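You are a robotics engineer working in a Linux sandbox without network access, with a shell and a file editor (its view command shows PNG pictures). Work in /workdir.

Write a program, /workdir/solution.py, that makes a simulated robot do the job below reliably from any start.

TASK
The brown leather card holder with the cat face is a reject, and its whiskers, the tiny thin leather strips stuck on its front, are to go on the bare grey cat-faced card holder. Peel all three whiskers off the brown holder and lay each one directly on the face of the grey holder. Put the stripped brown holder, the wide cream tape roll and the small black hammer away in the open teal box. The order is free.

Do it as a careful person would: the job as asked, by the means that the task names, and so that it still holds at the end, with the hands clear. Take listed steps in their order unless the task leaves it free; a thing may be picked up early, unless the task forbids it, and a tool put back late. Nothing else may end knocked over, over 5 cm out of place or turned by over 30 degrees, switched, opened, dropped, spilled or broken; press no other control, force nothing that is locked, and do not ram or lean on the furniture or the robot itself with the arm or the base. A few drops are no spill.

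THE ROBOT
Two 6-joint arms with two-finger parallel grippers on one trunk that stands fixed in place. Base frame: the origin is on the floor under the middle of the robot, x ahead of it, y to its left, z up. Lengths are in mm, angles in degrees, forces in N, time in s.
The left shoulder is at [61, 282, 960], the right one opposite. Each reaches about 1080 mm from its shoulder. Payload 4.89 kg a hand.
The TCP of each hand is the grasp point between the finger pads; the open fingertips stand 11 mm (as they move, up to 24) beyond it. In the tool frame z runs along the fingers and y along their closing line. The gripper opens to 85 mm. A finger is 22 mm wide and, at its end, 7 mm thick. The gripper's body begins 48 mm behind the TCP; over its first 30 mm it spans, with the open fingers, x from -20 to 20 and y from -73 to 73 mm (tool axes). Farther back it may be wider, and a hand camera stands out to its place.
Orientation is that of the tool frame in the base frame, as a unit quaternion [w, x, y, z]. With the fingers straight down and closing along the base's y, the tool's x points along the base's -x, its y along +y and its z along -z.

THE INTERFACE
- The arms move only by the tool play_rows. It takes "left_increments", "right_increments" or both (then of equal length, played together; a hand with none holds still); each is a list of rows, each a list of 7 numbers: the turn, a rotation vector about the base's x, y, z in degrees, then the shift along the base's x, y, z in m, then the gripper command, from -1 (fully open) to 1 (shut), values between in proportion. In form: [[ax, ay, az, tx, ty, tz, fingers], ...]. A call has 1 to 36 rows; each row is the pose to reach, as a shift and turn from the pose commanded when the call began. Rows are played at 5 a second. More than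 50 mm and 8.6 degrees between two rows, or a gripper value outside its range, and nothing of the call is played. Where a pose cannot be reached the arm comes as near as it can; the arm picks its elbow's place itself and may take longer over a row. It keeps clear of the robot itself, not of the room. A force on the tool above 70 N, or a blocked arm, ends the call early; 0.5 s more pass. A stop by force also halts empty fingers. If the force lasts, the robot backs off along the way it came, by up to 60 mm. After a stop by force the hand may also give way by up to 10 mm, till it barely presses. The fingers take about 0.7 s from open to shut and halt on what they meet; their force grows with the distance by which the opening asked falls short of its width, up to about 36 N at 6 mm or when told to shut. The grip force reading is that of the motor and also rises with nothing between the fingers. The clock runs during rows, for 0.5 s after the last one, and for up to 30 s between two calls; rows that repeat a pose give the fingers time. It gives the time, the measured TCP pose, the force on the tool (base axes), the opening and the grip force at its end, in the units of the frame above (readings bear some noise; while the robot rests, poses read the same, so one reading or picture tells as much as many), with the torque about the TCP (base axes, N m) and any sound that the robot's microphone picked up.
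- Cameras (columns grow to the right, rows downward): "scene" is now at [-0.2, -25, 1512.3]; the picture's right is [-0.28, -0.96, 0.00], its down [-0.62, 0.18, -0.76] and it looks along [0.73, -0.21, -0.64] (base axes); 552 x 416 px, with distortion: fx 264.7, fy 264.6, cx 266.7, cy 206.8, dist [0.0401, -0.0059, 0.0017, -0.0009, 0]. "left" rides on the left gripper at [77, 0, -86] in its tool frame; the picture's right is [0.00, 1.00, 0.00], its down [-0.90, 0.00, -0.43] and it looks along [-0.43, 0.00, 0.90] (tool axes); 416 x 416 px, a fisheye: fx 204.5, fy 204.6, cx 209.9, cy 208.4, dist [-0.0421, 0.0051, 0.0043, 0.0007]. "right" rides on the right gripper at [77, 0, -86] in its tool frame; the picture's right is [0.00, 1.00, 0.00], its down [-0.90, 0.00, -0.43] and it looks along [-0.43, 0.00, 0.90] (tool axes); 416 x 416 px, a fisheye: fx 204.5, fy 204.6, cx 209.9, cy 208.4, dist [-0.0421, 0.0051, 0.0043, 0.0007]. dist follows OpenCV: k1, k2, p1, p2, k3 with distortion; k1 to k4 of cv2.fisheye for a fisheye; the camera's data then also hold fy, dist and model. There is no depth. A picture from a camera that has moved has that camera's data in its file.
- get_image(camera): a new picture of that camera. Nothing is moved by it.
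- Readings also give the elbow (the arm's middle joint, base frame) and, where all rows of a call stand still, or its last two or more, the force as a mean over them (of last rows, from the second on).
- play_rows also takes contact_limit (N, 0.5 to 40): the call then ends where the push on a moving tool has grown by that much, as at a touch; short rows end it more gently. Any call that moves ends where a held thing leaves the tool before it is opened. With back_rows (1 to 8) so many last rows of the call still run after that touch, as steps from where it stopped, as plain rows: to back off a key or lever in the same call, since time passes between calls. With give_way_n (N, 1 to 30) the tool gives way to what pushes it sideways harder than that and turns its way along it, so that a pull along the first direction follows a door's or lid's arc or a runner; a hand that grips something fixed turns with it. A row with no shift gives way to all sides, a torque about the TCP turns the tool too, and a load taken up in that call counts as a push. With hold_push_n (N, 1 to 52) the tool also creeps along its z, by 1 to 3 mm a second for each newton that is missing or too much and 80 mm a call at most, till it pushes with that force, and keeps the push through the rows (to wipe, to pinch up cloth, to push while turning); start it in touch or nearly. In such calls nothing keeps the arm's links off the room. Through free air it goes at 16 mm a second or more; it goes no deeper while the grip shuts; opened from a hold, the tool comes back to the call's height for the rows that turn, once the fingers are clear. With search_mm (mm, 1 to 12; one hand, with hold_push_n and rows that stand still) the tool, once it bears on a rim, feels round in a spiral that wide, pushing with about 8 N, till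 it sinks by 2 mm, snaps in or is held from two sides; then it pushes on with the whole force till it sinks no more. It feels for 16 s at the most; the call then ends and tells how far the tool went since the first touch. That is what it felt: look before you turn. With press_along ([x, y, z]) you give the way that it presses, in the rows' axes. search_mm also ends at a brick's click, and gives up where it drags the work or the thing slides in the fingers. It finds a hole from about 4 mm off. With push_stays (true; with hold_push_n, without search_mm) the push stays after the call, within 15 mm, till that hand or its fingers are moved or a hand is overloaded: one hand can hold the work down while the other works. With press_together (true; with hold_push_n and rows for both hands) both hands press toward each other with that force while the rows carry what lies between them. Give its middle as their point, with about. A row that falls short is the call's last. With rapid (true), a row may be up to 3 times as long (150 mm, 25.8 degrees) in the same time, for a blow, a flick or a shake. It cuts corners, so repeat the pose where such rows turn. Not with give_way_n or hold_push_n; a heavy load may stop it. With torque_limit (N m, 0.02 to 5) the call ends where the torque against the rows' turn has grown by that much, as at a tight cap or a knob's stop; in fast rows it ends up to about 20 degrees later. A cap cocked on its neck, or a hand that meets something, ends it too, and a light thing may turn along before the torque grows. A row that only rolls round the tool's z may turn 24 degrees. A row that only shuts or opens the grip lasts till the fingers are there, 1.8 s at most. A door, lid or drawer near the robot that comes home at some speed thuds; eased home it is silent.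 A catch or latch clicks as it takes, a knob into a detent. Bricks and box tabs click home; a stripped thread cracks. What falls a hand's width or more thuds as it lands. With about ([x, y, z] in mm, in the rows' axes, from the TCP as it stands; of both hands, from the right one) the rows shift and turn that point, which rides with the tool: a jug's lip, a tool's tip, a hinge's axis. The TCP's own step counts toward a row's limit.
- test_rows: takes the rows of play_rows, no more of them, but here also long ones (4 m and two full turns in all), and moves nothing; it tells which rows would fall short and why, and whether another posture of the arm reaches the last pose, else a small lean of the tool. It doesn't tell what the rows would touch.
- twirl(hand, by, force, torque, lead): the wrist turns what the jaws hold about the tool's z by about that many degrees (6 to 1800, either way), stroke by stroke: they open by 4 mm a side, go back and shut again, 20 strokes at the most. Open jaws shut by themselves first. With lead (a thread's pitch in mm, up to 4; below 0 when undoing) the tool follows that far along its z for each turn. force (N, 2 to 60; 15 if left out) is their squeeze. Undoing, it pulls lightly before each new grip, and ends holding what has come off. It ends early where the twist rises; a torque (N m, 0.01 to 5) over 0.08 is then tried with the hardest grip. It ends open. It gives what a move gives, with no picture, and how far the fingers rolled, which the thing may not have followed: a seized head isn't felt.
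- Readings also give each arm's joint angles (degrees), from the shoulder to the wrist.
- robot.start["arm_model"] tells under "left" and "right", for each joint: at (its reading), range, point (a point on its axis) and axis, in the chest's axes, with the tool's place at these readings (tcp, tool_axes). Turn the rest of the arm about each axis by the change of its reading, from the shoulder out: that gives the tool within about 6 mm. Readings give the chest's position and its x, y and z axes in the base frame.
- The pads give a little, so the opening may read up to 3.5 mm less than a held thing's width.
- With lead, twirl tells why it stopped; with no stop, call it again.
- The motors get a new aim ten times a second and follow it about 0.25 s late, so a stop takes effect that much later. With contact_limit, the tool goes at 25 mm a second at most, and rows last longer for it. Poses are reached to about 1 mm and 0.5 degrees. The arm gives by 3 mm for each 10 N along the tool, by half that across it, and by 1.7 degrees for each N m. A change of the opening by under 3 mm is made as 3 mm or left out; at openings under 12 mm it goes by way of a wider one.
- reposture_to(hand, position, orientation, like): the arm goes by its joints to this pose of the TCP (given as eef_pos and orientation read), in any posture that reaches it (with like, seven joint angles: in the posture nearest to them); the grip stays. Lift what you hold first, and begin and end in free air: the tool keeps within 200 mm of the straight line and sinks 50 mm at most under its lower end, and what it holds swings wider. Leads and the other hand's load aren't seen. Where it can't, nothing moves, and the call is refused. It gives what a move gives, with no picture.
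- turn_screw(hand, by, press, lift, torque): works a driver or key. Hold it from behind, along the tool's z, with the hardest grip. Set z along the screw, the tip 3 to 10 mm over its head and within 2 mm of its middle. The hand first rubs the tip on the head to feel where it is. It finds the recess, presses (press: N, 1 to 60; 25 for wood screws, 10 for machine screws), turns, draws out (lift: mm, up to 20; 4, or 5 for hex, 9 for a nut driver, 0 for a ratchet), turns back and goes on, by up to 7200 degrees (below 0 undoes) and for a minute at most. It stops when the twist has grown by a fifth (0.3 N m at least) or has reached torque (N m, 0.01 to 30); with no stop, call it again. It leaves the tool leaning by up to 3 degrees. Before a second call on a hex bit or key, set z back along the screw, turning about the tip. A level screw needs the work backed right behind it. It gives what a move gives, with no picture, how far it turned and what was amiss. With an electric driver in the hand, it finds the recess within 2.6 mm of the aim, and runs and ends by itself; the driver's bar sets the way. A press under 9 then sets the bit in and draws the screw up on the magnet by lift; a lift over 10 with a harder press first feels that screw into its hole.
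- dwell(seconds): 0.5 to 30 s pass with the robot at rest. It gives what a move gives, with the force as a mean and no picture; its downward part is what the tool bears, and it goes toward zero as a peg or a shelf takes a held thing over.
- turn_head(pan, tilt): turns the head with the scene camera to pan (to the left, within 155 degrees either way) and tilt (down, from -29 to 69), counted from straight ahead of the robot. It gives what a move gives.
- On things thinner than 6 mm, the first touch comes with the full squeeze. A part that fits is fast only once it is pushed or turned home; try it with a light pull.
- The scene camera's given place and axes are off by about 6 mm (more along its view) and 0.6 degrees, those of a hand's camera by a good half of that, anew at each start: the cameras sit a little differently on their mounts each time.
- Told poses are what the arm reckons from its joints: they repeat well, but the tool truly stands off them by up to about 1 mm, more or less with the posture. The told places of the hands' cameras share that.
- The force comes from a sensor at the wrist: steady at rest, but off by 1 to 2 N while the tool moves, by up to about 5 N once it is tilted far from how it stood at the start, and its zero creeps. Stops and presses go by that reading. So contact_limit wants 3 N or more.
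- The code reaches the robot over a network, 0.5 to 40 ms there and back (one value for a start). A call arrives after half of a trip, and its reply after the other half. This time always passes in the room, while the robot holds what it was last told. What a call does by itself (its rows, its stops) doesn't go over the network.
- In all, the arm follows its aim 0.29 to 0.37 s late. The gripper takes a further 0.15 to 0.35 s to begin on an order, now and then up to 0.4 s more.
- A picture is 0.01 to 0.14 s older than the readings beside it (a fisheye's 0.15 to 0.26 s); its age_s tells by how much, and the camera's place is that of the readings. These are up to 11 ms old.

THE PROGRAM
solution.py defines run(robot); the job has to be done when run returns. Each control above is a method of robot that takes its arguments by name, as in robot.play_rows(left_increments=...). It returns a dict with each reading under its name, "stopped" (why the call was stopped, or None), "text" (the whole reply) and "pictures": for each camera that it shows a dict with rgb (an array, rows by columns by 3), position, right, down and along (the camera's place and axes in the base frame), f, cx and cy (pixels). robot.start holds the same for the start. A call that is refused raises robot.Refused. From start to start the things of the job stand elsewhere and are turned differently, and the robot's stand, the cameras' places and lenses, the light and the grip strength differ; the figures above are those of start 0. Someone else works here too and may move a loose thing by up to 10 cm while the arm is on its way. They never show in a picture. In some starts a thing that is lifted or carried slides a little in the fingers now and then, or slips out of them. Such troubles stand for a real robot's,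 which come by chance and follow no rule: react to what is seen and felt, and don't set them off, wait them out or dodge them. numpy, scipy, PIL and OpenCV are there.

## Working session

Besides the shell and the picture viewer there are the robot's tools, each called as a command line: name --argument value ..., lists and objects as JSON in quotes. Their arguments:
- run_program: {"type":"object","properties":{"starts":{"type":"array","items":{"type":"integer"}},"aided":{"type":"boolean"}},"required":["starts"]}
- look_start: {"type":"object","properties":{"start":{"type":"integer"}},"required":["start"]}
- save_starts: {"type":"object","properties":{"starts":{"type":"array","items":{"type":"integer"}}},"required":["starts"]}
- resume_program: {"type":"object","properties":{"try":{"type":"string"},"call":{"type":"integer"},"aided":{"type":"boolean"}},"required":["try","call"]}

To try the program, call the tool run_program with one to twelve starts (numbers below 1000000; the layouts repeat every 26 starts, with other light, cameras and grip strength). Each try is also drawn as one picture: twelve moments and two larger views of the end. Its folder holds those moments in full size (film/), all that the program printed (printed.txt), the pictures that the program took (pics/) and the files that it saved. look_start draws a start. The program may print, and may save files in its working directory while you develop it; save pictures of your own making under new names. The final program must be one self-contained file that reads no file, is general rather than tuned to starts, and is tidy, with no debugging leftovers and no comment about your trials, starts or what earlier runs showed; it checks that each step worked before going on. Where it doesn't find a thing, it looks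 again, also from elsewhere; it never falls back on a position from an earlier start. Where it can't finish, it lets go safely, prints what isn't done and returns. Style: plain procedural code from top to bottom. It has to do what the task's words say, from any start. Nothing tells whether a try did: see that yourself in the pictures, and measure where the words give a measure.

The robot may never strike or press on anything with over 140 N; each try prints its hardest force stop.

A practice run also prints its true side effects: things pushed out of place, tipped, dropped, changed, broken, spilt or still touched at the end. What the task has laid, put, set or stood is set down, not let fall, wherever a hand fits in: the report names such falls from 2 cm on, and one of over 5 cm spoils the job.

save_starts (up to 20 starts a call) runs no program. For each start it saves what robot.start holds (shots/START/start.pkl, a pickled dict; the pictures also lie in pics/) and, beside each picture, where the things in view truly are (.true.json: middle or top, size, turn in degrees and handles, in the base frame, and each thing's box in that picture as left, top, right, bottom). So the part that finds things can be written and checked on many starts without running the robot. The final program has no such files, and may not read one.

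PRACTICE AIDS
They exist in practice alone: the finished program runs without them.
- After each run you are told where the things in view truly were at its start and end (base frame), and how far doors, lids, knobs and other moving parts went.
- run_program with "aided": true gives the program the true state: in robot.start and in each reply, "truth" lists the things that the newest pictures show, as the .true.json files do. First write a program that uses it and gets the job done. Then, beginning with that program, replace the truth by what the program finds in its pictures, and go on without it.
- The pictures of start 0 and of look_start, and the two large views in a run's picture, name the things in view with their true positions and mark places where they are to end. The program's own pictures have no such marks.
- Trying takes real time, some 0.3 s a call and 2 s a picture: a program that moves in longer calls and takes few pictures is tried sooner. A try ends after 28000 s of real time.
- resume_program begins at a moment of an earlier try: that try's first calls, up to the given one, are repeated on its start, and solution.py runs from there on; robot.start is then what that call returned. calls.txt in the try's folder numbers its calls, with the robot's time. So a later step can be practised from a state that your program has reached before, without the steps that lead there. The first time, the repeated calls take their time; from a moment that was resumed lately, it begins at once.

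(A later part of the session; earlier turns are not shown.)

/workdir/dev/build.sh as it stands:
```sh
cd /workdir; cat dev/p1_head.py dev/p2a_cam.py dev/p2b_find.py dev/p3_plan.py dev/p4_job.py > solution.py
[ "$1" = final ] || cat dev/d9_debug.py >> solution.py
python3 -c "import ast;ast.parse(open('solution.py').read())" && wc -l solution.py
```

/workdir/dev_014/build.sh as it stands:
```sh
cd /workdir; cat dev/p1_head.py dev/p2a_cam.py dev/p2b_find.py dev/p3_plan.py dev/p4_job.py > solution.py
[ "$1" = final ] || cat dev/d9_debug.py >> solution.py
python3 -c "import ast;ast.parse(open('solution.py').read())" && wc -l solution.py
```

```bash
cd /workdir && cat dev/p2a_cam.py dev/p2b_find.py
```

```text
# ---------------------------------------------------------------- cameras

def as_view(camera, picture):
    """A picture with its camera's told pose and a mask of the pixels that show the room."""
    told = shift(*picture["position"])
    told[:3, :3] = Rotation.from_matrix(np.stack([picture["right"], picture["down"], picture["along"]], 1)).as_matrix()
    rgb = np.asarray(picture["rgb"], np.float32)
    clear = np.ones(rgb.shape[:2], np.uint8)
    if camera in HANDS:
        clear[:] = 0
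        cv2.circle(clear, (round(picture["cx"]), round(picture["cy"])), round(0.49 * len(clear)), 1, -1)
    view = dict(camera=camera, told=told, rgb=rgb, level=cv2.GaussianBlur(np.log(rgb + 6.0), (0, 0), 0.6), clear=clear, fisheye=picture["model"] == "fisheye",
                focal=np.array([picture["f"], picture["fy"]]), middle=np.array([picture["cx"], picture["cy"]]),
                bend=np.asarray(picture["dist"], float))
    if camera in HANDS:
        hide_own_hand(view)
    return view


def hide_own_hand(view):
    width = opening(view["camera"])
    tip, half = fingertip(width), width / 2
    outline = [(-11, half - 1, tip + 1), (11, half - 1, tip + 1), (11, half + 9, tip + 1), (11, half + 15, tip - 34),
               (14, half + 34, tip - 50), (14, 76, -90), (30, 0, -75), (30, 0, -58), (20, max(half - 8, 0), tip - 50),
               (-11, half - 1, tip - 40)]
    for side in (1, -1):
        corners = np.array(outline) * (1, side, 1)
        edge = np.concatenate([np.linspace(a, b, 8) for a, b in zip(corners, np.roll(corners, -1, 0))])
        hull = pixels(view, carry(tool(view["camera"]), edge))
        cv2.fillPoly(view["clear"], [np.round(hull).astype(np.int32)], 0)
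    if now.get("load"):
        hull = cv2.convexHull(pixels(view, carry(tool(view["camera"]), now["load"]["body"])).astype(np.int32))
        cv2.fillPoly(view["clear"], [hull], 0)
    view["clear"][round(0.77 * len(view["clear"])):] = 0
    view["clear"] = cv2.erode(view["clear"], np.ones((9, 9), np.uint8))


def camera_pose(view):
    """Where the camera truly stood: its told pose, corrected by how it sits on its mount."""
    return view["told"] @ now["mount"].get(view["camera"], np.eye(4))


def pixels(view, points):
    pose, k = camera_pose(view), view["bend"]
    local = (points - pose[:3, 3]) @ pose[:3, :3]
    x, y, z = local[..., 0], local[..., 1], local[..., 2]
    if view["fisheye"]:
        off = np.hypot(x, y) + 1e-9
        angle = np.arctan2(off, z)
        t = angle * angle
        scale = angle * (1 + t * (k[0] + t * (k[1] + t * (k[2] + t * k[3])))) / off
        flat = np.stack([x * scale, y * scale], -1)
    else:
        z = np.maximum(z, 0.4 * np.hypot(x, y) + 1e-9)
        x, y = x / z, y / z
        t = x * x + y * y
        scale = 1 + t * (k[0] + t * (k[1] + t * k[4]))
        flat = np.stack([x * scale + 2 * k[2] * x * y + k[3] * (t + 2 * x * x),
                         y * scale + k[2] * (t + 2 * y * y) + 2 * k[3] * x * y], -1)
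    return flat * view["focal"] + view["middle"]


def sample(image, spots, border=cv2.BORDER_CONSTANT):
    """The image's values at these pixel places, whatever the shape of their array."""
    flat = spots.reshape(-1, 2).astype(np.float32)
    padded = np.concatenate([flat, np.zeros((-len(flat) % 1024, 2), np.float32)]).reshape(-1, 1024, 2)
    values = cv2.remap(image, padded, None, cv2.INTER_LINEAR, borderMode=border)
    return values.reshape(-1, *image.shape[2:])[:len(flat)].reshape(*spots.shape[:-1], *image.shape[2:])


def grid(frame, half_x, half_y, cell):
    """Points that cover a frame's plane, rows along its y and columns along its x."""
    xs, ys = (np.arange(-round(half / cell), round(half / cell) + 1) * cell for half in (half_x, half_y))
    return frame[:3, 3] + xs[None, :, None] * frame[:3, 0] + ys[:, None, None] * frame[:3, 1]


def top_down(view, points, layer="rgb"):
    """The picture redrawn on a grid of points, and which of them it shows."""
    spots = pixels(view, points)
    return sample(view[layer], spots), sample(view["clear"], spots) > 0


def contrast(rgb):
    """Fine detail of a picture as 8-bit grey, whatever the light on it."""
    level = cv2.GaussianBlur(np.log(rgb[..., 0] + 8.0), (0, 0), 1.0)
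    return np.clip(128 + 250 * (level - cv2.GaussianBlur(level, (0, 0), 8.0)), 0, 255).astype(np.uint8)


def shared_marks(first, second):
    """Marks on the bench that two views both show, as the points where each of them sees them."""
    eyes = [camera_pose(view)[:3, 3] for view in (first, second)]
    points = grid(shift(*((eyes[0] + eyes[1]) / 2)[:2], BENCH), 280, 280, 1.25)
    (a, seen_a), (b, seen_b) = top_down(first, points), top_down(second, points)
    usable = seen_a & seen_b
    for eye in eyes:
        usable &= np.linalg.norm(points - eye, axis=-1) < 2.2 * (eye[2] - BENCH)
    usable = cv2.erode(usable.astype(np.uint8), np.ones((19, 19), np.uint8))
    a, b = contrast(a), contrast(b)
    here = cv2.goodFeaturesToTrack(a, 250, 0.05, 8, mask=usable, blockSize=7)
    if here is None:
        return np.zeros((0, 3)), np.zeros((0, 3))
    there, found, misfit = cv2.calcOpticalFlowPyrLK(a, b, here, None, winSize=(19, 19), maxLevel=2)
    back = cv2.calcOpticalFlowPyrLK(b, a, there, None, winSize=(19, 19), maxLevel=2)[0]
    good = ((found[:, 0] > 0) & (misfit[:, 0] < 22) & (np.linalg.norm(back - here, axis=-1)[:, 0] < 0.5)
            & (np.linalg.norm(there - here, axis=-1)[:, 0] < 18))
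    return [points[0, 0] + 1.25 * np.pad(spots[good, 0], ((0, 0), (0, 1))) for spots in (here, there)]


def as_mount(offset, spin):
    mount = shift(*offset)
    mount[:3, :3] = Rotation.from_rotvec(spin, degrees=True).as_matrix()
    return mount


def mark_gaps(numbers, views, rays):
    """How far apart pairs of rays meet the bench; the numbers hold the mount's offset and turn, and each view's turn."""
    poses = [view["told"] @ as_mount(numbers[:3], numbers[3:6] + own)
             for view, own in zip(views, numbers[6:].reshape(-1, 3))]
    ends = []
    for i, local in rays:
        down = local @ poses[i][:3, :3].T
        ends.append(poses[i][:2, 3] + down[:, :2] * (BENCH - poses[i][2, 3]) / down[:, 2:])
    return np.concatenate(ends[::2]) - np.concatenate(ends[1::2])


def mount_misfits(numbers, views, rays, slack, spread):
    gaps = mark_gaps(numbers, views, rays)
    return np.r_[(gaps / np.sqrt(1.0 + np.sum(gaps ** 2, 1, keepdims=True) / slack ** 2)).ravel(), numbers / spread]


def calibrate(views):
    """Finds how a hand's camera sits on its mount, so that its views agree on the marks of the bench.

    Each view may also be turned by a hair from its told pose. Tells whether enough marks agree.
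    """
    spread = np.r_[2.5, 2.5, 5.0, 0.3, 0.3, 0.3, np.full(3 * len(views), 0.12)]
    numbers = np.zeros(len(spread))
    for slack in (3.0, 0.8):
        rays = [(i, (marks - camera_pose(views[i])[:3, 3]) @ camera_pose(views[i])[:3, :3])
                for pair in itertools.combinations(range(len(views)), 2)
                for i, marks in zip(pair, shared_marks(views[pair[0]], views[pair[1]]))]
        numbers = least_squares(mount_misfits, numbers, args=(views, rays, slack, spread)).x
        now["mount"][views[0]["camera"]] = as_mount(numbers[:3], numbers[3:6])
    return np.sum(np.linalg.norm(mark_gaps(numbers, views, rays), axis=1) < 1.0) >= 100


# ---------------------------------------------------------------- finding things by their outlines

def outline(corners, cue, closed=True):
    """Points along an anticlockwise outline, as rows of place, outward normal and colour cue."""
    corners = np.array(corners, float)
    rows = []
    for a, b in zip(corners, np.roll(corners, -1, 0) if closed else corners[1:]):
        count, along = max(round(np.linalg.norm(b - a) / 3.0), 1), unit(b - a)
        rows += [(*(a + (b - a) * (i + 0.5) / count), along[1], -along[0], *cue) for i in range(count)]
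    return np.array(rows)


def circle(radius):
    angles = np.radians(np.arange(0.0, 360.0, 7.5))
    return radius * np.stack([np.cos(angles), np.sin(angles)], 1)


def ring(cue):
    return np.r_[outline(circle(TAPE_OUTER), cue), outline(circle(TAPE_INNER)[::-1], cue)]


def mirrored(corners):
    return corners + [(-x, y) for x, y in corners[::-1]]


# A cue weighs the logarithms of red, green and blue; it is higher inside the outline than outside.
REDDER, DULLER, DARKER = (6.5, -6.5, 0.0), (2.7, -4.0, -1.4), (-0.7, -0.7, -0.7)
CREAMIER, LESS_TEAL, LIGHTER = (11.0, 0.0, -8.5), (12.0, -6.0, -6.0), (3.0, 2.0, 0.0)
BROWNER = (1.0, -0.5, -0.5)
POCKET = mirrored([(50, -36.5), (50, 22), (10, 21), (7, 14.5), (2, 12.5)])
EARS = mirrored([(50, 22), (50, 27), (39, 37), (28, 33), (12, 36)])

# For each thing: the height of its outline, the turn after which it looks the same, and the outline.
SHAPES = {
    "brown holder": (2.5, 360, np.r_[outline(POCKET, REDDER), outline(EARS, DULLER, closed=False)]),
    "brown holder's back": (4.0, 360, outline([(50, -36.5)] + EARS + [(-50, -36.5)], REDDER)),
    "grey holder": (2.5, 360, outline([(50, -36.5)] + EARS + [(-50, -36.5)], DULLER)),
    "tape roll": (TAPE_HEIGHT, 1, ring(CREAMIER)),
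    "tape roll in the box": (TAPE_HEIGHT, 1, ring(LIGHTER)),
    "hammer": (8.0, 360, outline([(-80, -27.5), (-63, -27.5), (-63, -6), (79, -7), (79, 7), (-63, 6), (-63, 27.5),
                                  (-80, 27.5)], DARKER)),
    "box": (BOX_RIM, 90, outline(mirrored([(63, -63), (63, 63)]), LESS_TEAL)),
}
SURE = {"brown holder": 0.76, "grey holder": 0.8, "tape roll": 0.62, "hammer": 0.8, "box": 0.72}   # match to be trusted


def likely_poses(view, name, centre, radius):
    """The few poses around a centre at which the thing's outline matches the picture's edges best."""
    height, symmetry, rows = SHAPES[name]
    rows = rows[::2]
    cell = max(1.5, (camera_pose(view)[2, 3] - BENCH - height) / 120.0)
    rim, side = int(np.hypot(rows[:, 0], rows[:, 1]).max() / cell) + 1, 2 * int(radius / cell) + 1
    points = grid(shift(*centre + height * UP), *[(side // 2 + rim) * cell] * 2, cell)
    level, seen = top_down(view, points, "level")
    cues, kinds = np.unique(rows[:, 4:], axis=0, return_inverse=True)
    facing = {}
    for kind, cue in enumerate(cues.astype(np.float32)):
        down_y, down_x = np.gradient(-4.0 * cv2.GaussianBlur(level @ cue, (0, 0), 1.3))
        steep = np.hypot(down_x, down_y) + 1e-6
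        for way, (x, y) in enumerate(circle(1.0)[::2].astype(np.float32)):
            facing[kind, way] = np.where(seen, (x * down_x + y * down_y) * np.tanh(steep) / steep, np.float32(0.3))
    best, best_yaw = np.full((side, side), -np.inf), np.zeros((side, side))
    for yaw in np.arange(0.0, symmetry, 5.0):
        spots = np.round(rows[:, :2] @ turn("z", yaw)[:2, :2].T / cell).astype(int) + rim
        ways = np.round((np.degrees(np.arctan2(rows[:, 3], rows[:, 2])) + yaw) / 15.0).astype(int) % 24
        score = np.zeros((side, side), np.float32)
        for (x, y), kind, way in zip(spots, kinds.ravel(), ways):
            score += facing[kind, way][y:y + side, x:x + side]
        best_yaw[score > best] = yaw
        best = np.maximum(best, score)
    poses = []
    for _ in range(40):
        y, x = np.unravel_index(np.argmax(best), best.shape)
        poses.append(shift(*points[y + rim, x + rim] - height * UP) @ turn("z", best_yaw[y, x]))
        cv2.circle(best, (int(x), int(y)), round(20 / cell), -len(rows), -1)
    return list(itertools.islice((pose for pose in poses if has_its_colours(view, name, pose)), 4)) or poses[:1]


def fit_outline(view, name, pose, share=0.7):
    """Slides and turns the outline onto the picture's edges; gives the pose and how well they match (up to 1).

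    The match falls where less than the given share of the outline is in view.
    """
    height, symmetry, rows = SHAPES[name]
    offsets = np.arange(-60, 61) * 0.25
    span = round((1.2 + 0.005 * np.linalg.norm(camera_pose(view)[:3, 3] - pose[:3, 3])) / 0.25)
    lever = np.radians(rows[:, 0] * rows[:, 3] - rows[:, 1] * rows[:, 2])
    across = np.insert(rows[:, None, :2] + offsets[:, None] * rows[:, None, 2:4], 2, height, axis=-1)
    for pace in (2.0, 0.7, 0.25):
        level, seen = top_down(view, carry(pose, across), "level")
        profile = np.sum(level * rows[:, None, 4:], -1)
        seen = np.roll(seen, span, 1) & np.roll(seen, -span, 1)
        steps = seen * (np.roll(profile, span, 1) - np.roll(profile, -span, 1))
        steps[:, :span] = steps[:, -span:] = 0.0
        paces = pace * np.arange(-3, 4)
        moves = np.array(list(itertools.product(paces, paces, 0.8 * paces if symmetry > 1 else [0.0])))
        slid = np.clip(np.round(moves @ np.c_[rows[:, 2:4], lever].T / 0.25).astype(int) + 60, 0, 120)
        met = steps[np.arange(len(rows)), slid]
        best = np.argmax(np.sum(met / (2.0 + np.abs(met)), 1))
        pose = pose @ shift(*moves[best, :2]) @ turn("z", moves[best, 2])
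    return pose, np.tanh(met[best]).sum() / max(seen[:, 60].sum(), share * len(rows))


def has_its_colours(view, name, pose):
    """Tells the brown holder from the grey one, the hammer from shapes on the tan floor, the box by its walls."""
    if "holder" in name:
        level, seen = top_down(view, grid(pose @ shift(0.0, -8.0, FACE), 44, 20, 4.0), "level")
        return seen.any() and (np.median(redness(level)[seen]) > 0.22) == ("brown" in name)
    if name == "hammer":
        level, seen = top_down(view, grid(pose @ shift(-25.0), 70, 40, 4.0), "level")
        return seen.any() and np.percentile((level[..., 0] - level[..., 2])[seen], 25) < 0.15
    if name == "box":
        level, seen = top_down(view, grid(raised(pose, BOX_RIM), 52, 52, 4.0), "level")
        inside = redness(level)[seen]
        if len(inside) < 50 or np.percentile(inside, 6) < max(np.median(inside) - 0.35, -0.13):
            return False
        walls = [pose @ turn("z", side) @ shift(BOX_OUTER, 0.0, 55.0) @ turn("y", 90) for side in range(0, 360, 90)]
        facing = [grid(wall, 36, 54, 9.0) for wall in walls if (camera_pose(view)[:3, 3] - wall[:3, 3]) @ wall[:3, 2] > 30.0]
        if facing:
            level, seen = top_down(view, np.array(facing), "level")
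            return seen.sum() < 20 or np.median(redness(level)[seen]) < -0.27
    return True


def redness(level):
    return level[..., 0] - level[..., 1]


def spot(view, name, centre, radius):
    """The best match for a thing within a radius of a point of the surface it lies on."""
    shapes = [name] + ["brown holder's back"] * (name == "brown holder" and now["stripped"])
    fits = [fit_outline(view, shape, pose) for shape in shapes for pose in likely_poses(view, shape, centre, radius)]
    return max(((pose, match * has_its_colours(view, name, pose)) for pose, match in fits), key=lambda fit: fit[1])


# ---------------------------------------------------------------- finding whiskers

STRIP_CELL = 0.5
STRIP = np.array([(x, 0.0, 0.0) for x in np.linspace(-WHISKER_LENGTH / 2, WHISKER_LENGTH / 2, 9)])
NOSE = np.c_[circle(4.5)[::6] + (0.0, -7.5), np.full(8, FACE)]


def disc(diameter):
    return cv2.getStructuringElement(cv2.MORPH_ELLIPSE, (2 * round(diameter / STRIP_CELL / 2) + 1,) * 2)


def holders_out():
    return [now[name] for name in ("brown holder", "grey holder") if name not in now["stowed"]]


def strips(evidence, points, least):
    """The whisker-long streaks in a map of evidence (0 to 1) over a grid of points, the clearest first."""
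    evidence, found = evidence.astype(np.float32), []
    half = round(11.0 / STRIP_CELL)
    lines = np.zeros((18, 2 * half + 1, 2 * half + 1), np.float32)
    for line, end in zip(lines, np.round(half * np.array([turn("z", 10 * i)[:2, 0] for i in range(18)])).astype(int)):
        cv2.line(line, (half - end).tolist(), (half + end).tolist(), 1.0)
    for _ in range(6):
        widened = cv2.dilate(evidence, disc(2.0))
        scores = np.array([cv2.filter2D(widened, -1, line / line.sum(), borderType=cv2.BORDER_CONSTANT) for line in lines])
        way, y, x = np.unravel_index(np.argmax(scores), scores.shape)
        if scores[way, y, x] < least:
            break
        pose = shift(*points[y, x]) @ turn("z", 10 * way)
        for _ in range(5):
            along, across = np.abs(places_in(pose, points))
            near = (along < 17.5) & (across < 3.5)
            weights = np.minimum(evidence[near], 0.5) ** 3 + 1e-9
            axis = np.linalg.eigh(np.cov(points[near, :2].T, aweights=weights))[1][:, 1]
            pose = shift(*np.average(points[near], 0, weights)) @ turn("z", np.degrees(np.arctan2(axis[1], axis[0])))
        if evidence[(along > 19.0) & (along < 30.0) & (across < 3.5)].sum() < 0.5 * evidence[near].sum():
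            found.append(pose)
        evidence[(along < 17.5) & (across < 4.5)] = 0.0
    return found


def over_bench(level):
    """Which cells of a top-down picture are well away from the tan floor, and so from the bench's edge."""
    floor = level[..., 1] - level[..., 2] > np.maximum(cv2.GaussianBlur(redness(level), (0, 0), 1.0) + 0.12, 0.27)
    return cv2.dilate(cv2.erode(floor.astype(np.uint8), disc(6.0)), disc(44.0)) == 0


def red_streaks(level):
    """Evidence for thin things that are redder than their ground."""
    red = cv2.GaussianBlur(redness(level), (0, 0), 1.0)
    ground = cv2.blur(cv2.morphologyEx(red, cv2.MORPH_OPEN, disc(8.0)), (9, 9))
    return np.clip((red - np.maximum(ground + 0.05, 0.1)) / 0.12, 0.0, 1.0) * over_bench(level)


def face_zones(points):
    """Which points of a holder's frame lie on its pocket, on the part of it without stitches, and off it."""
    x, y = np.abs(points[..., 0]), points[..., 1]
    pocket = (x < 50.0) & (y > -36.5) & (y < 18.5) & (np.hypot(x, y - 21.5) > 11.5)
    beyond = (x > 51.0) | (y < -38.0) | (y > 23.0) | (np.hypot(x, y - 22.5) < 7.0)
    return pocket, pocket & (x < 44.0) & (y > -30.5), beyond


def stuck_whiskers(sightings):
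    """The whiskers on the brown holder, in its frame. Brown on brown, they show by their dark flanks alone."""
    points = grid(shift(0.0, -8.0, FACE), 64, 44, STRIP_CELL)
    _, plain, beyond = face_zones(points)
    streaks = []
    for view, pose in sightings:
        level, seen = top_down(view, carry(pose, points), "level")
        dark = cv2.morphologyEx(cv2.GaussianBlur(level[..., :2].mean(-1), (0, 0), 0.7), cv2.MORPH_BLACKHAT, disc(3.0))
        flanks = np.clip((dark - np.median(dark[plain]) * 2.0) / 0.08, 0.0, 1.0)
        streaks.append(cv2.dilate(seen * (flanks * plain + red_streaks(level) * beyond), disc(2.0)))
    return strips(np.mean(streaks, 0), points, 0.68)


def laid_whiskers(view, holder):
    """The whiskers that touch the grey holder, in its frame: red, or pale on their backs, or dark on their edges."""
    points = grid(shift(0.0, 0.0, FACE), 82, 68, STRIP_CELL)
    pocket, plain, beyond = face_zones(points)
    level, seen = top_down(view, carry(holder, points), "level")
    smooth = cv2.GaussianBlur(level, (0, 0), 0.7)
    pale = cv2.morphologyEx(smooth.mean(-1), cv2.MORPH_TOPHAT, disc(6.0))
    dark = cv2.morphologyEx(smooth.mean(-1), cv2.MORPH_BLACKHAT, disc(3.0))
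    beige = cv2.morphologyEx(smooth, cv2.MORPH_BLACKHAT, disc(6.0)) @ (-0.6, 0.0, 1.6)
    overturned = np.max([pale * plain, 0.7 * pale * pocket, dark * plain, beige * beyond * (points[..., 1] < 18.5)], 0)
    evidence = np.maximum(red_streaks(level), np.clip((overturned - 0.1) / 0.1, 0.0, 1.0)) * seen
    return [whisker for whisker in strips(evidence, points, 0.5)
            if gaps_to(np.eye(4), carry(whisker, STRIP), 48.0, 34.0) < 0.0]


def fallen_whiskers(view, centre, half):
    """The thin brown lines around a point of the bench that end where a whisker would, in the bench's frame."""
    points = grid(shift(*centre[:2]), half, half, STRIP_CELL)
    level, seen = top_down(view, carry(now["bench"], points), "level")
    smooth = cv2.GaussianBlur(level, (0, 0), 1.0)
    dark = cv2.morphologyEx(smooth, cv2.MORPH_BLACKHAT, disc(7.0))
    browner, darker = -dark @ BROWNER, dark.mean(-1)
    evidence = np.clip((browner - 0.03) / 0.08, 0.0, 1.0) * (smooth @ BROWNER > 0.02) * seen
    _, patches, sizes, _ = cv2.connectedComponentsWithStats((evidence > 0.25).astype(np.uint8))
    evidence *= (np.hypot(sizes[:, 2], sizes[:, 3]) < 42.0 / STRIP_CELL)[patches] * (darker > 0.08) * over_bench(level)
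    found = []
    for whisker in strips(evidence, points, 0.6):
        x, y = places_in(whisker, points)
        middle, *ends = [(np.abs(x - along) < 6.0) & (np.abs(y) < 4.0) for along in (0.0, -24.0, 24.0)]
        tint, shade = np.percentile(browner[middle], 90), np.percentile(darker[middle], 80)
        if tint > 0.12 and all(end.any() and np.percentile(darker[end], 80) < tint + shade / 2 for end in ends):
            found.append(whisker)
    return found
```

```bash
cd /workdir && cat dev/p3_plan.py dev/d9_debug.py
```

```text
# ---------------------------------------------------------------- ways to take and to place

def resting(pose, points, z):
    """The pose, raised or lowered until the lowest of its points lies at height z."""
    return raised(pose, z - carry(pose, points)[:, 2].min())


def pad_corners(width):
    return np.array([(x, y * (width / 2 + 7.5), fingertip(width)) for x in (-11, 11) for y in (-1, 1)])


def pinch(x, y, yaw, pitch, roll, width, z):
    """A tool pose whose fingertips reach down to height z with their lowest stretch at (x, y)."""
    pose = pointing_down(yaw, pitch, roll)
    lowest = np.array([np.clip(pitch / 15.0, -1.0, 1.0) * 7.0, 0.0, fingertip(width)])
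    pose[:2, 3] = np.array([x, y]) - (pose[:3, :3] @ lowest)[:2]
    return resting(pose, pad_corners(width), z)


def nearness(poses):
    """How far places in the box's frame lie from its middle towards the robot."""
    return poses[..., :2, 3] @ unit(np.linalg.inv(now["box"])[:2, 3])


def holder_ways():
    """The holder is taken across its pocket near one end and let in with its other end first.

    Where it lies face down, its brown back shows at the ears, and it is taken across them.
    """
    holder = now["brown holder"]
    level, seen = top_down(now["views"][-1], grid(holder @ shift(0.0, 28.0, FACE), 40, 2, 2.0), "level")
    face_down = seen.any() and np.median(redness(level)[seen]) > 0.22
    middle, width = (0.0, 74.0) if face_down else (-8.0, 59.0)
    body = np.array([(x * 51.0, y * 37.5, z) for x in (-1, 1) for y in (-1, 1) for z in (0.0, FACE)])
    grasps, places = [], []
    for end in (0, 180):
        crowded = crowding(holder @ turn("z", end) @ shift(-36.0), 52.0)
        for flip, pitch in itertools.product((0, 180), range(0, 41, 8)):
            grasp = shift(0.0, middle) @ turn("z", end) @ pinch(-36.0, 0.0, flip, -pitch if flip else pitch, 0.0, width, 0.0)
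            grasps.append((grasp, 0.2 * pitch + 5.0 * (flip == 0) + crowded, end))
        for side, slope, ahead, aside in itertools.product(range(0, 360, 90), range(30, 66, 4), range(-8, 25, 8), (-6, 0, 6)):
            place = turn("z", side) @ shift(ahead, aside) @ turn("y", slope) @ turn("z", end)
            short = max(45.0 - ahead - 51.0 * np.cos(np.radians(slope)), 0.0)
            places.append((resting(place, body, BOX_FLOOR), 1.5 * slope + 2.0 * short, end))
    return dict(body=body, grasps=grasps, places=places, wide=width + 11.0, held=(width - 7.0, width + 7.0),
                free=width + 9.0, feel=8.0, leeway=14.0)


def tape_ways():
    """The roll is taken by its wall and let in with its other side first, towards the box's near corner."""
    body = np.array([(x, y, z) for x, y in circle(TAPE_OUTER)[::2] for z in (0.0, TAPE_HEIGHT)])
    wall = (TAPE_OUTER + TAPE_INNER) / 2
    grasps, places = [], []
    for around in range(0, 360, 30):
        for flip, pitch in itertools.product((0, 180), (-30, -15, 0, 15, 30)):
            grasp = turn("z", around) @ pinch(0.0, wall, flip, pitch, 0.0, 6.0, 6.0 - abs(pitch) / 15.0)
            grasps.append((grasp, 0.4 * abs(pitch) + clutter(now["tape roll"] @ turn("z", around) @ shift(0.0, 58.0)), around))
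        for side, slope, x, y in itertools.product(range(0, 360, 45), (6, 12, 18, 24), (-10, 0, 10), (-10, 0, 10)):
            place = shift(x, y) @ turn("z", side) @ turn("x", slope) @ turn("z", -around)
            places.append((resting(place, body, BOX_FLOOR), slope - 0.5 * nearness(place), around))
    return dict(body=body, grasps=grasps, places=places, wide=22.0, held=(2.0, 12.0), free=16.0, feel=0.0, leeway=20.0)


def clutter(pose):
    """How unlike the bare cloth the latest picture looks around a place where a finger is to go down."""
    level, seen = top_down(now["views"][-1], grid(pose, 22, 12, 2.0), "level")
    around, seen_around = top_down(now["views"][-1], grid(pose, 120, 120, 8.0), "level")
    if not seen.any():
        return 20.0
    return 15.0 * (np.percentile(level[seen] @ DULLER, 80) - np.percentile(around[seen_around] @ DULLER, 15))


def crowding(pose, half):
    """The cost of what lies in the way of two fingers that go down this far to either side of a place."""
    return sum(max(clutter(pose @ shift(0.0, y)) - 12.0, 0.0) for y in (-half, half))


def hammer_ways():
    """The hammer is longer than the box: it goes in head first and leans from corner to corner."""
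    half, radius = HAMMER_LENGTH / 2, HEAD_THICKNESS / 2
    body = np.array([(x - half + radius, y * HEAD_LENGTH / 2, z + radius) for y in (-1, 1)
                     for x, z in ((radius, 0), (-radius, 0), (0, radius), (0, -radius))]
                    + [(x, y, 1.0) for x in np.linspace(-60.0, half, 15) for y in (-7.0, 7.0)])
    grasps, places = [], []
    stations = {x: cost + crowding(now["hammer"] @ shift(x), 24.0)
                for x, cost in ((-20, 0.0), (-5, 7.5), (10, 15.0), (25, 22.5), (40, 60.0))}
    for x, flip, pitch, roll in itertools.product(stations, (0, 180), range(-40, 41, 10), range(-24, 25, 12)):
        grasp = pinch(x, 0.0, flip, pitch, roll, 14.0, 1.0)
        grasps.append((grasp, stations[x] + 0.5 * abs(pitch) + 2.0 * abs(roll), 0))
    for corner, slope, gap, roll in itertools.product(range(45, 360, 90), (35, 40, 45, 52, 60), (40, 46, 54), (-20, 0, 20)):
        head = turn("z", corner) @ shift(gap - BOX_INNER * 2 ** 0.5)
        place = head @ turn("y", -slope) @ turn("x", roll) @ shift(half - radius, 0.0, -radius)
        cost = slope + max(gap, 46) + 0.15 * nearness(head) + 1.5 * abs(roll)
        places.append((resting(place, body, BOX_FLOOR), cost, 0))
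    return dict(body=body, grasps=grasps, places=places, wide=28.0, held=(7.0, 20.0), free=28.0, feel=0.0, leeway=40.0)


WAYS = {"brown holder": holder_ways, "tape roll": tape_ways, "hammer": hammer_ways}


def room_inside(poses, points):
    """How far points that enter the box stay from its walls; the poses are in the box's frame."""
    spots = carry(poses, points)
    return np.maximum(BOX_INNER - np.abs(spots[..., :2]).max(-1), spots[..., 2] - BOX_RIM).min(-1)


def room_outside(poses, width):
    """How far a hand at these poses stays from the outside of the box."""
    if "box" not in now:
        return np.full(poses.shape[:-2], np.inf)
    spots = carry(np.linalg.inv(now["box"]) @ poses, hand_outline(width))
    return np.maximum(np.abs(spots[..., :2]).max(-1) - BOX_OUTER, spots[..., 2] - BOX_RIM).min(-1)


def best_drop(hand, ways, grasp, key, start, spare):
    """The cheapest placement in the box for a thing held at this grasp, as its cost and the tool's pose."""
    places = np.array([place for place, _, other in ways["places"] if other == key])
    costs = np.array([cost for _, cost, other in ways["places"] if other == key])
    drops = now["box"] @ places @ grasp
    good = reachable(hand, drops, spare) & reachable(hand, raised(drops, OVER_RIM), spare)
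    if not good.any():
        return np.inf, None
    places, drops, costs = places[good], drops[good], costs[good]
    room = np.minimum(room_inside(places, ways["body"]), room_inside(places @ grasp, hand_outline(ways["free"])))
    costs = costs + 0.15 * tilt_of(drops) + 3.0 * np.maximum(8.0 - room, 0.0) + np.where(room < 3.5, np.inf, 0.0)
    costs += 0.15 * np.maximum(twist_between(hand, start, drops) - 40.0, 0.0)
    return costs.min(), drops[np.argmin(costs)]


def stopover(hand, grasp, start):
    """The tool's pose that sets a held thing down where the brown holder lay; None if that can't be done."""
    drops = np.array([now["free place"] @ turn("z", yaw) @ grasp for yaw in range(0, 360, 15)])
    good = reachable(hand, drops, 6.0) & reachable(hand, raised(drops, OVER_RIM), 6.0)
    drops = drops[good & (room_outside(drops, OPEN) > 8.0) & ("brown holder" in now["stowed"])]
    return drops[np.argmin(twist_between(hand, start, drops))] if len(drops) else None


def best_grasp(name, ways, hands):
    """The hand and the grasp that bring a thing into the box with the least tilting and the most room."""
    body = hand_outline(ways["wide"])
    options = []
    for hand, (grasp, cost, key) in itertools.product(hands, ways["grasps"]):
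        pick = now[name] @ grasp
        if not (reachable(hand, pick, 6.0) and reachable(hand, at_height(pick, TRAVEL), 6.0)):
            continue
        if carry(pick, body)[body[:, 2] < -30.0, 2].min() < BENCH + 22.0 or room_outside(pick, ways["wide"]) < 8.0:
            continue
        cost += sum(40.0 * (apart(pick, failed) < 25.0) for failed in now["failed"]) + 10.0 * (hand != now["hand"])
        onward = best_drop(hand, ways, grasp, key, pick, 6.0)[0]
        if not np.isfinite(onward) and stopover(hand, grasp, pick) is not None:
            onward = 500.0
        options.append((cost + onward, hand, grasp, key))
    cost, hand, grasp, key = min(options, key=lambda option: option[0], default=(np.inf, None, None, None))
    if not np.isfinite(cost):
        raise Trouble(f"neither arm can bring the {name} into the box")
    return hand, grasp, key


def gaps_to(poses, points, half_x, half_y):
    """How far points stay outside a rectangle around each pose."""
    if not len(points):
        return np.full(poses.shape[:-2], np.inf)
    local = np.abs(carry(np.linalg.inv(poses), np.asarray(points)))
    return np.maximum(local[..., 0] - half_x, local[..., 1] - half_y).min(-1)


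def points_of(whiskers):
    return [point for whisker in whiskers for point in carry(whisker, STRIP)]


def cheapest(hand, poses, costs, width, what):
    """The number of the cheapest tool pose that is in reach and clear of the box."""
    costs = costs + 0.02 * twist_between(hand, now["aim"][hand], poses)
    for index in np.argsort(np.where(reachable(hand, poses, 4.0), costs, np.inf))[:3000]:
        if reachable(hand, poses[index], 4.0) and room_outside(poses[index], width) > 8.0:
            return index
    raise Trouble("the hand can't get to " + what)


def relief(points, whiskers=(), margin=0.0):
    """How high the holders and these whiskers stand over the bench, at the points or within a margin of them."""
    height = np.zeros(points.shape[:-1])
    for holder in holders_out():
        x, y = places_in(holder, points)
        nose = np.hypot(x, y + 7.5) < 4.5 + margin
        lip = 0.2 * np.maximum(y + margin - 11.0, 0.0) * (np.abs(x) < 35.0 + margin)
        height += (FACE - 0.5 + nose + lip) * (np.abs(x) < 51.0 + margin) * (np.abs(y + 7.5) < 30.0 + margin)
    for whisker in whiskers:
        x, y = places_in(whisker, points)
        height += 6.0 * (np.abs(x) < WHISKER_LENGTH / 2 + margin) * (np.abs(y) < 2.5 + margin)
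    return height


def underside(whisker):
    """Points along a whisker, at the heights at which it rests on what lies under it."""
    along = np.linspace(-1.0, 1.0, 27)
    points = carry(whisker, along[:, None] * STRIP[-1])
    lines = np.linspace(-4.0, 4.0, 33)[:, None] * along
    lines += (relief(points) - lines).max(1, keepdims=True)
    points[:, 2] = BENCH + lines[np.argmin(lines.mean(1))]
    return points


def rise_to_rest(poses, grip, whiskers, margin):
    """How far each tool pose must be raised for the fingertips to stay on top of all that they sweep over."""
    across = np.linspace(np.mean(grip["held"]) / 2, grip["wide"] / 2 + 7.5, 5)
    soles = carry(poses, np.array([(x, side * y, fingertip(grip["wide"]))
                                   for x in np.linspace(-11.0, 11.0, 12) for y in across for side in (1, -1)]))
    return (BENCH + relief(soles, whiskers, margin) - soles[..., 2]).max(1)


def pinches(grip):
    """The grasps of one kind in a whisker's frame, and their costs on level ground.

    A whisker is curved and may roll out of a pinch across it, most of all where the pads span all of it.
    """
    if grip is BY_ENDS:
        shapes = [(0.0, y, yaw, roll, 0.04 * y * y + 0.5 * abs(roll))
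                  for y in range(-8, 9) for yaw in (90, -90) for roll in range(-6, 7, 3)]
    else:
        shapes = [(x, 0.0, yaw, 0.0, 9.0 + 0.12 * (abs(x) - 9.0) ** 2) for x in range(-16, 17) for yaw in (0, 180)]
    return (np.array([pinch(x, y, yaw, 0.0, roll, grip["wide"], 0.0) for x, y, yaw, roll, _ in shapes]),
            np.array([shape[-1] for shape in shapes]))


def whisker_grasp(hand, base, whiskers, others):
    """The whisker that is best taken first, the kind of pinch, the grasp, and how much higher the fingers will land.

    The pads have to reach down to the whisker's underside, without treading on another whisker.
    """
    placed = [now[base] @ whisker for whisker in whiskers + others]
    options, poses, costs = [], [], []
    for index, grip in itertools.product(range(len(whiskers)), (BY_ENDS, BY_SIDES)):
        grasps, cost = pinches(grip)
        picks, crowd = placed[index] @ grasps, placed[:index] + placed[index + 1:]
        x, _, z = np.moveaxis(carry(np.linalg.inv(picks), underside(placed[index])), -1, 0)
        short = np.where(np.abs(x) < 10.5, z, -np.inf).max(1) - fingertip(grip["wide"])
        for margin, weight in ((0.3, 8.0), (1.5, 2.0), (3.0, 0.7)):
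            cost += weight * np.maximum(short + rise_to_rest(picks, grip, crowd, margin) - 0.6 * (grip is BY_ENDS), 0.0)
        for failed in now["failed"]:
            alike = np.abs(picks[:, :3, 1] @ failed[:3, 1])
            cost += alike * np.maximum(12.0 - 0.6 * np.linalg.norm(picks[:, :2, 3] - failed[:2, 3], axis=1), 0.0)
        options += [(index, grip, grasp, rise) for grasp, rise in zip(grasps, rise_to_rest(picks, grip, [], 1.5))]
        poses, costs = poses + list(picks), costs + list(cost)
    best = cheapest(hand, np.array(poses), np.array(costs), BY_ENDS["wide"], "a whisker")
    return options[best]


def whisker_place(hand, grip, grasp, laid):
    """Where on the grey holder's face the held whisker goes: beside the nose, and clear of those laid before."""
    x, y, yaw = np.reshape(np.meshgrid(np.arange(-33, 34, 6), np.arange(-26, 11, 3), np.arange(0, 360, 15)), (3, -1))
    places = np.tile(np.eye(4), (len(x), 1, 1))
    places[:, :3, :3] = Rotation.from_rotvec(yaw[:, None] * UP, degrees=True).as_matrix()
    places[:, :3, 3] = np.c_[x, y, np.full(len(x), FACE)]
    drops, crowd = now["grey holder"] @ places @ grasp, [now["grey holder"] @ whisker for whisker in laid]
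    costs = np.min([np.hypot(x - a, y - b) for a, b in ((-27, 1), (-27, -18), (27, -8))], 0)
    costs += 0.15 * np.abs((yaw + 90) % 180 - 90) + 0.2 * np.maximum(twist_between(hand, now["aim"][hand], drops) - 40.0, 0.0)
    costs += 4.0 * (rise_to_rest(drops, grip, crowd, 0.5) + rise_to_rest(drops, grip, crowd, 3.0))
    costs += 4.0 * np.maximum(5.0 - gaps_to(places, points_of(laid) + list(NOSE), WHISKER_LENGTH / 2, 2.5), 0.0)
    costs += 10.0 * np.maximum(6.0 - inside_face(places), 0.0)
    return places[cheapest(hand, drops, costs, grip["wide"], "the grey holder's face")]


def inside_face(whiskers):
    """How far whiskers, given in a holder's frame, stay inside the edge of its face."""
    points = carry(whiskers, STRIP)
    return np.minimum(50.0 - np.abs(points[..., 0]), 29.0 - np.abs(points[..., 1] + 7.5)).min(-1)


import pickle, time, traceback
_log = open("log.txt", "w")
def _say(*a):
    print("%6.1f" % now["reading"]["time_s"], *a, file=_log, flush=True)
def _who():
    return "/".join(f.name for f in traceback.extract_stack()[:-2] if f.name in globals() and f.name[0] != "_" and f.name not in ("run", "attempt", "go", "move"))[-60:]
def _p(p): return "(%.1f %.1f %.1f y%.0f)" % (*p[:3, 3], yaw_of(p))
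_play, _look, _spot, _fit, _strips, _still, _run, _recover, _cal = play, look, spot, fit_outline, strips, still_there, run, recover, calibrate
def play(hand, poses, **o):
    s = _play(hand, poses, **o); r = now["reading"]
    _say("play", hand, _who(), len(poses), o or "", r[hand + "_eef_pos"], "goal", np.round(poses[-1][:3, 3], 1).tolist(), "tilt %.0f" % tilt_of(poses[-1]), "F", r[hand + "_wrist_force"], "T", r[hand + "_wrist_torque"], "w", r[hand + "_width"], (s or "")[:60], [l for l in r["text"].splitlines() if "sound" in l or "hear" in l] or "")
    return s
def look():
    hand = now["hand"]; r = now["robot"].get_image(camera=hand); now["n"] = now.get("n", 0) + 1
    now["views"].append(as_view(hand, r["pictures"][hand]))
    tag = "%02d_%s" % (now["n"], _who().replace("/", "-")[-40:])
    pickle.dump({"pic": r["pictures"][hand], "truth": r.get("truth"), "hand": hand, "tool": tool(hand), "width": opening(hand), "now": {k: v for k, v in now.items() if k in SHAPES or k in ("mount", "load")}}, open(tag + ".pkl", "wb"))
    _say("LOOK", tag, [(t["name"][:9], t.get("centre"), t.get("yaw"), t.get("tilt")) for t in r.get("truth") or [] if any(w in t["name"] for w in ("holder", "whisker", "tape roll", "hammer", "gift")) and "centre" in t])
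    return now["views"][-1]
def spot(view, name, centre, radius):
    p, m = _spot(view, name, centre, radius); _say("  spot", name, _p(p), "%.2f" % m); return p, m
def strips(e, p, l):
    f = _strips(e, p, l); _say("  strips", [_p(x) for x in f]); return f
def still_there(name, view, slack):
    b = now[name]; m = _fit(view, name, b)[1]; s = _still(name, view, slack); _say("  still", name, _p(b), _p(now[name]), "%.2f" % m, s); return s
_stay = stayed_put
def stayed_put(name, slack):
    s = _stay(name, slack); p, m = _fit(now["views"][-1], name, now[name], 0.3); _say("  glance", name, "%.2f %.2f d%.1f" % (m, _fit(now["views"][-1], name, now[name], 1.0)[1], np.abs(carry(p, STRIP * 4) - carry(now[name], STRIP * 4)).max()), s); return s
_peel = peel
def peel(base):
    hand = now["hand"]; start = now["aim"][hand]; _peel(base); v = now["views"][-1]
    _say("  peel lifted %.2f stayed %.2f" % (_fit(v, base, tool(hand) @ np.linalg.inv(start) @ now[base], 0.3)[1], _fit(v, base, now[base], 0.3)[1]))
def recover(t):
    _say("TROUBLE", t); _recover(t)
def calibrate(views):
    ok = _cal(views); m = now["mount"][views[0]["camera"]]; _say("  calibrate", ok, np.round(m[:3, 3], 1), np.round(Rotation.from_matrix(m[:3, :3]).as_rotvec(degrees=True), 2)); return ok
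def run(robot):
    try: _run(robot)
    except Exception: print(traceback.format_exc()[-900:]); _say(traceback.format_exc())
    print("end %.0f s" % now["reading"]["time_s"])
```

```bash
cd /workdir && sh dev/build.sh
```

```text
1463 solution.py
```

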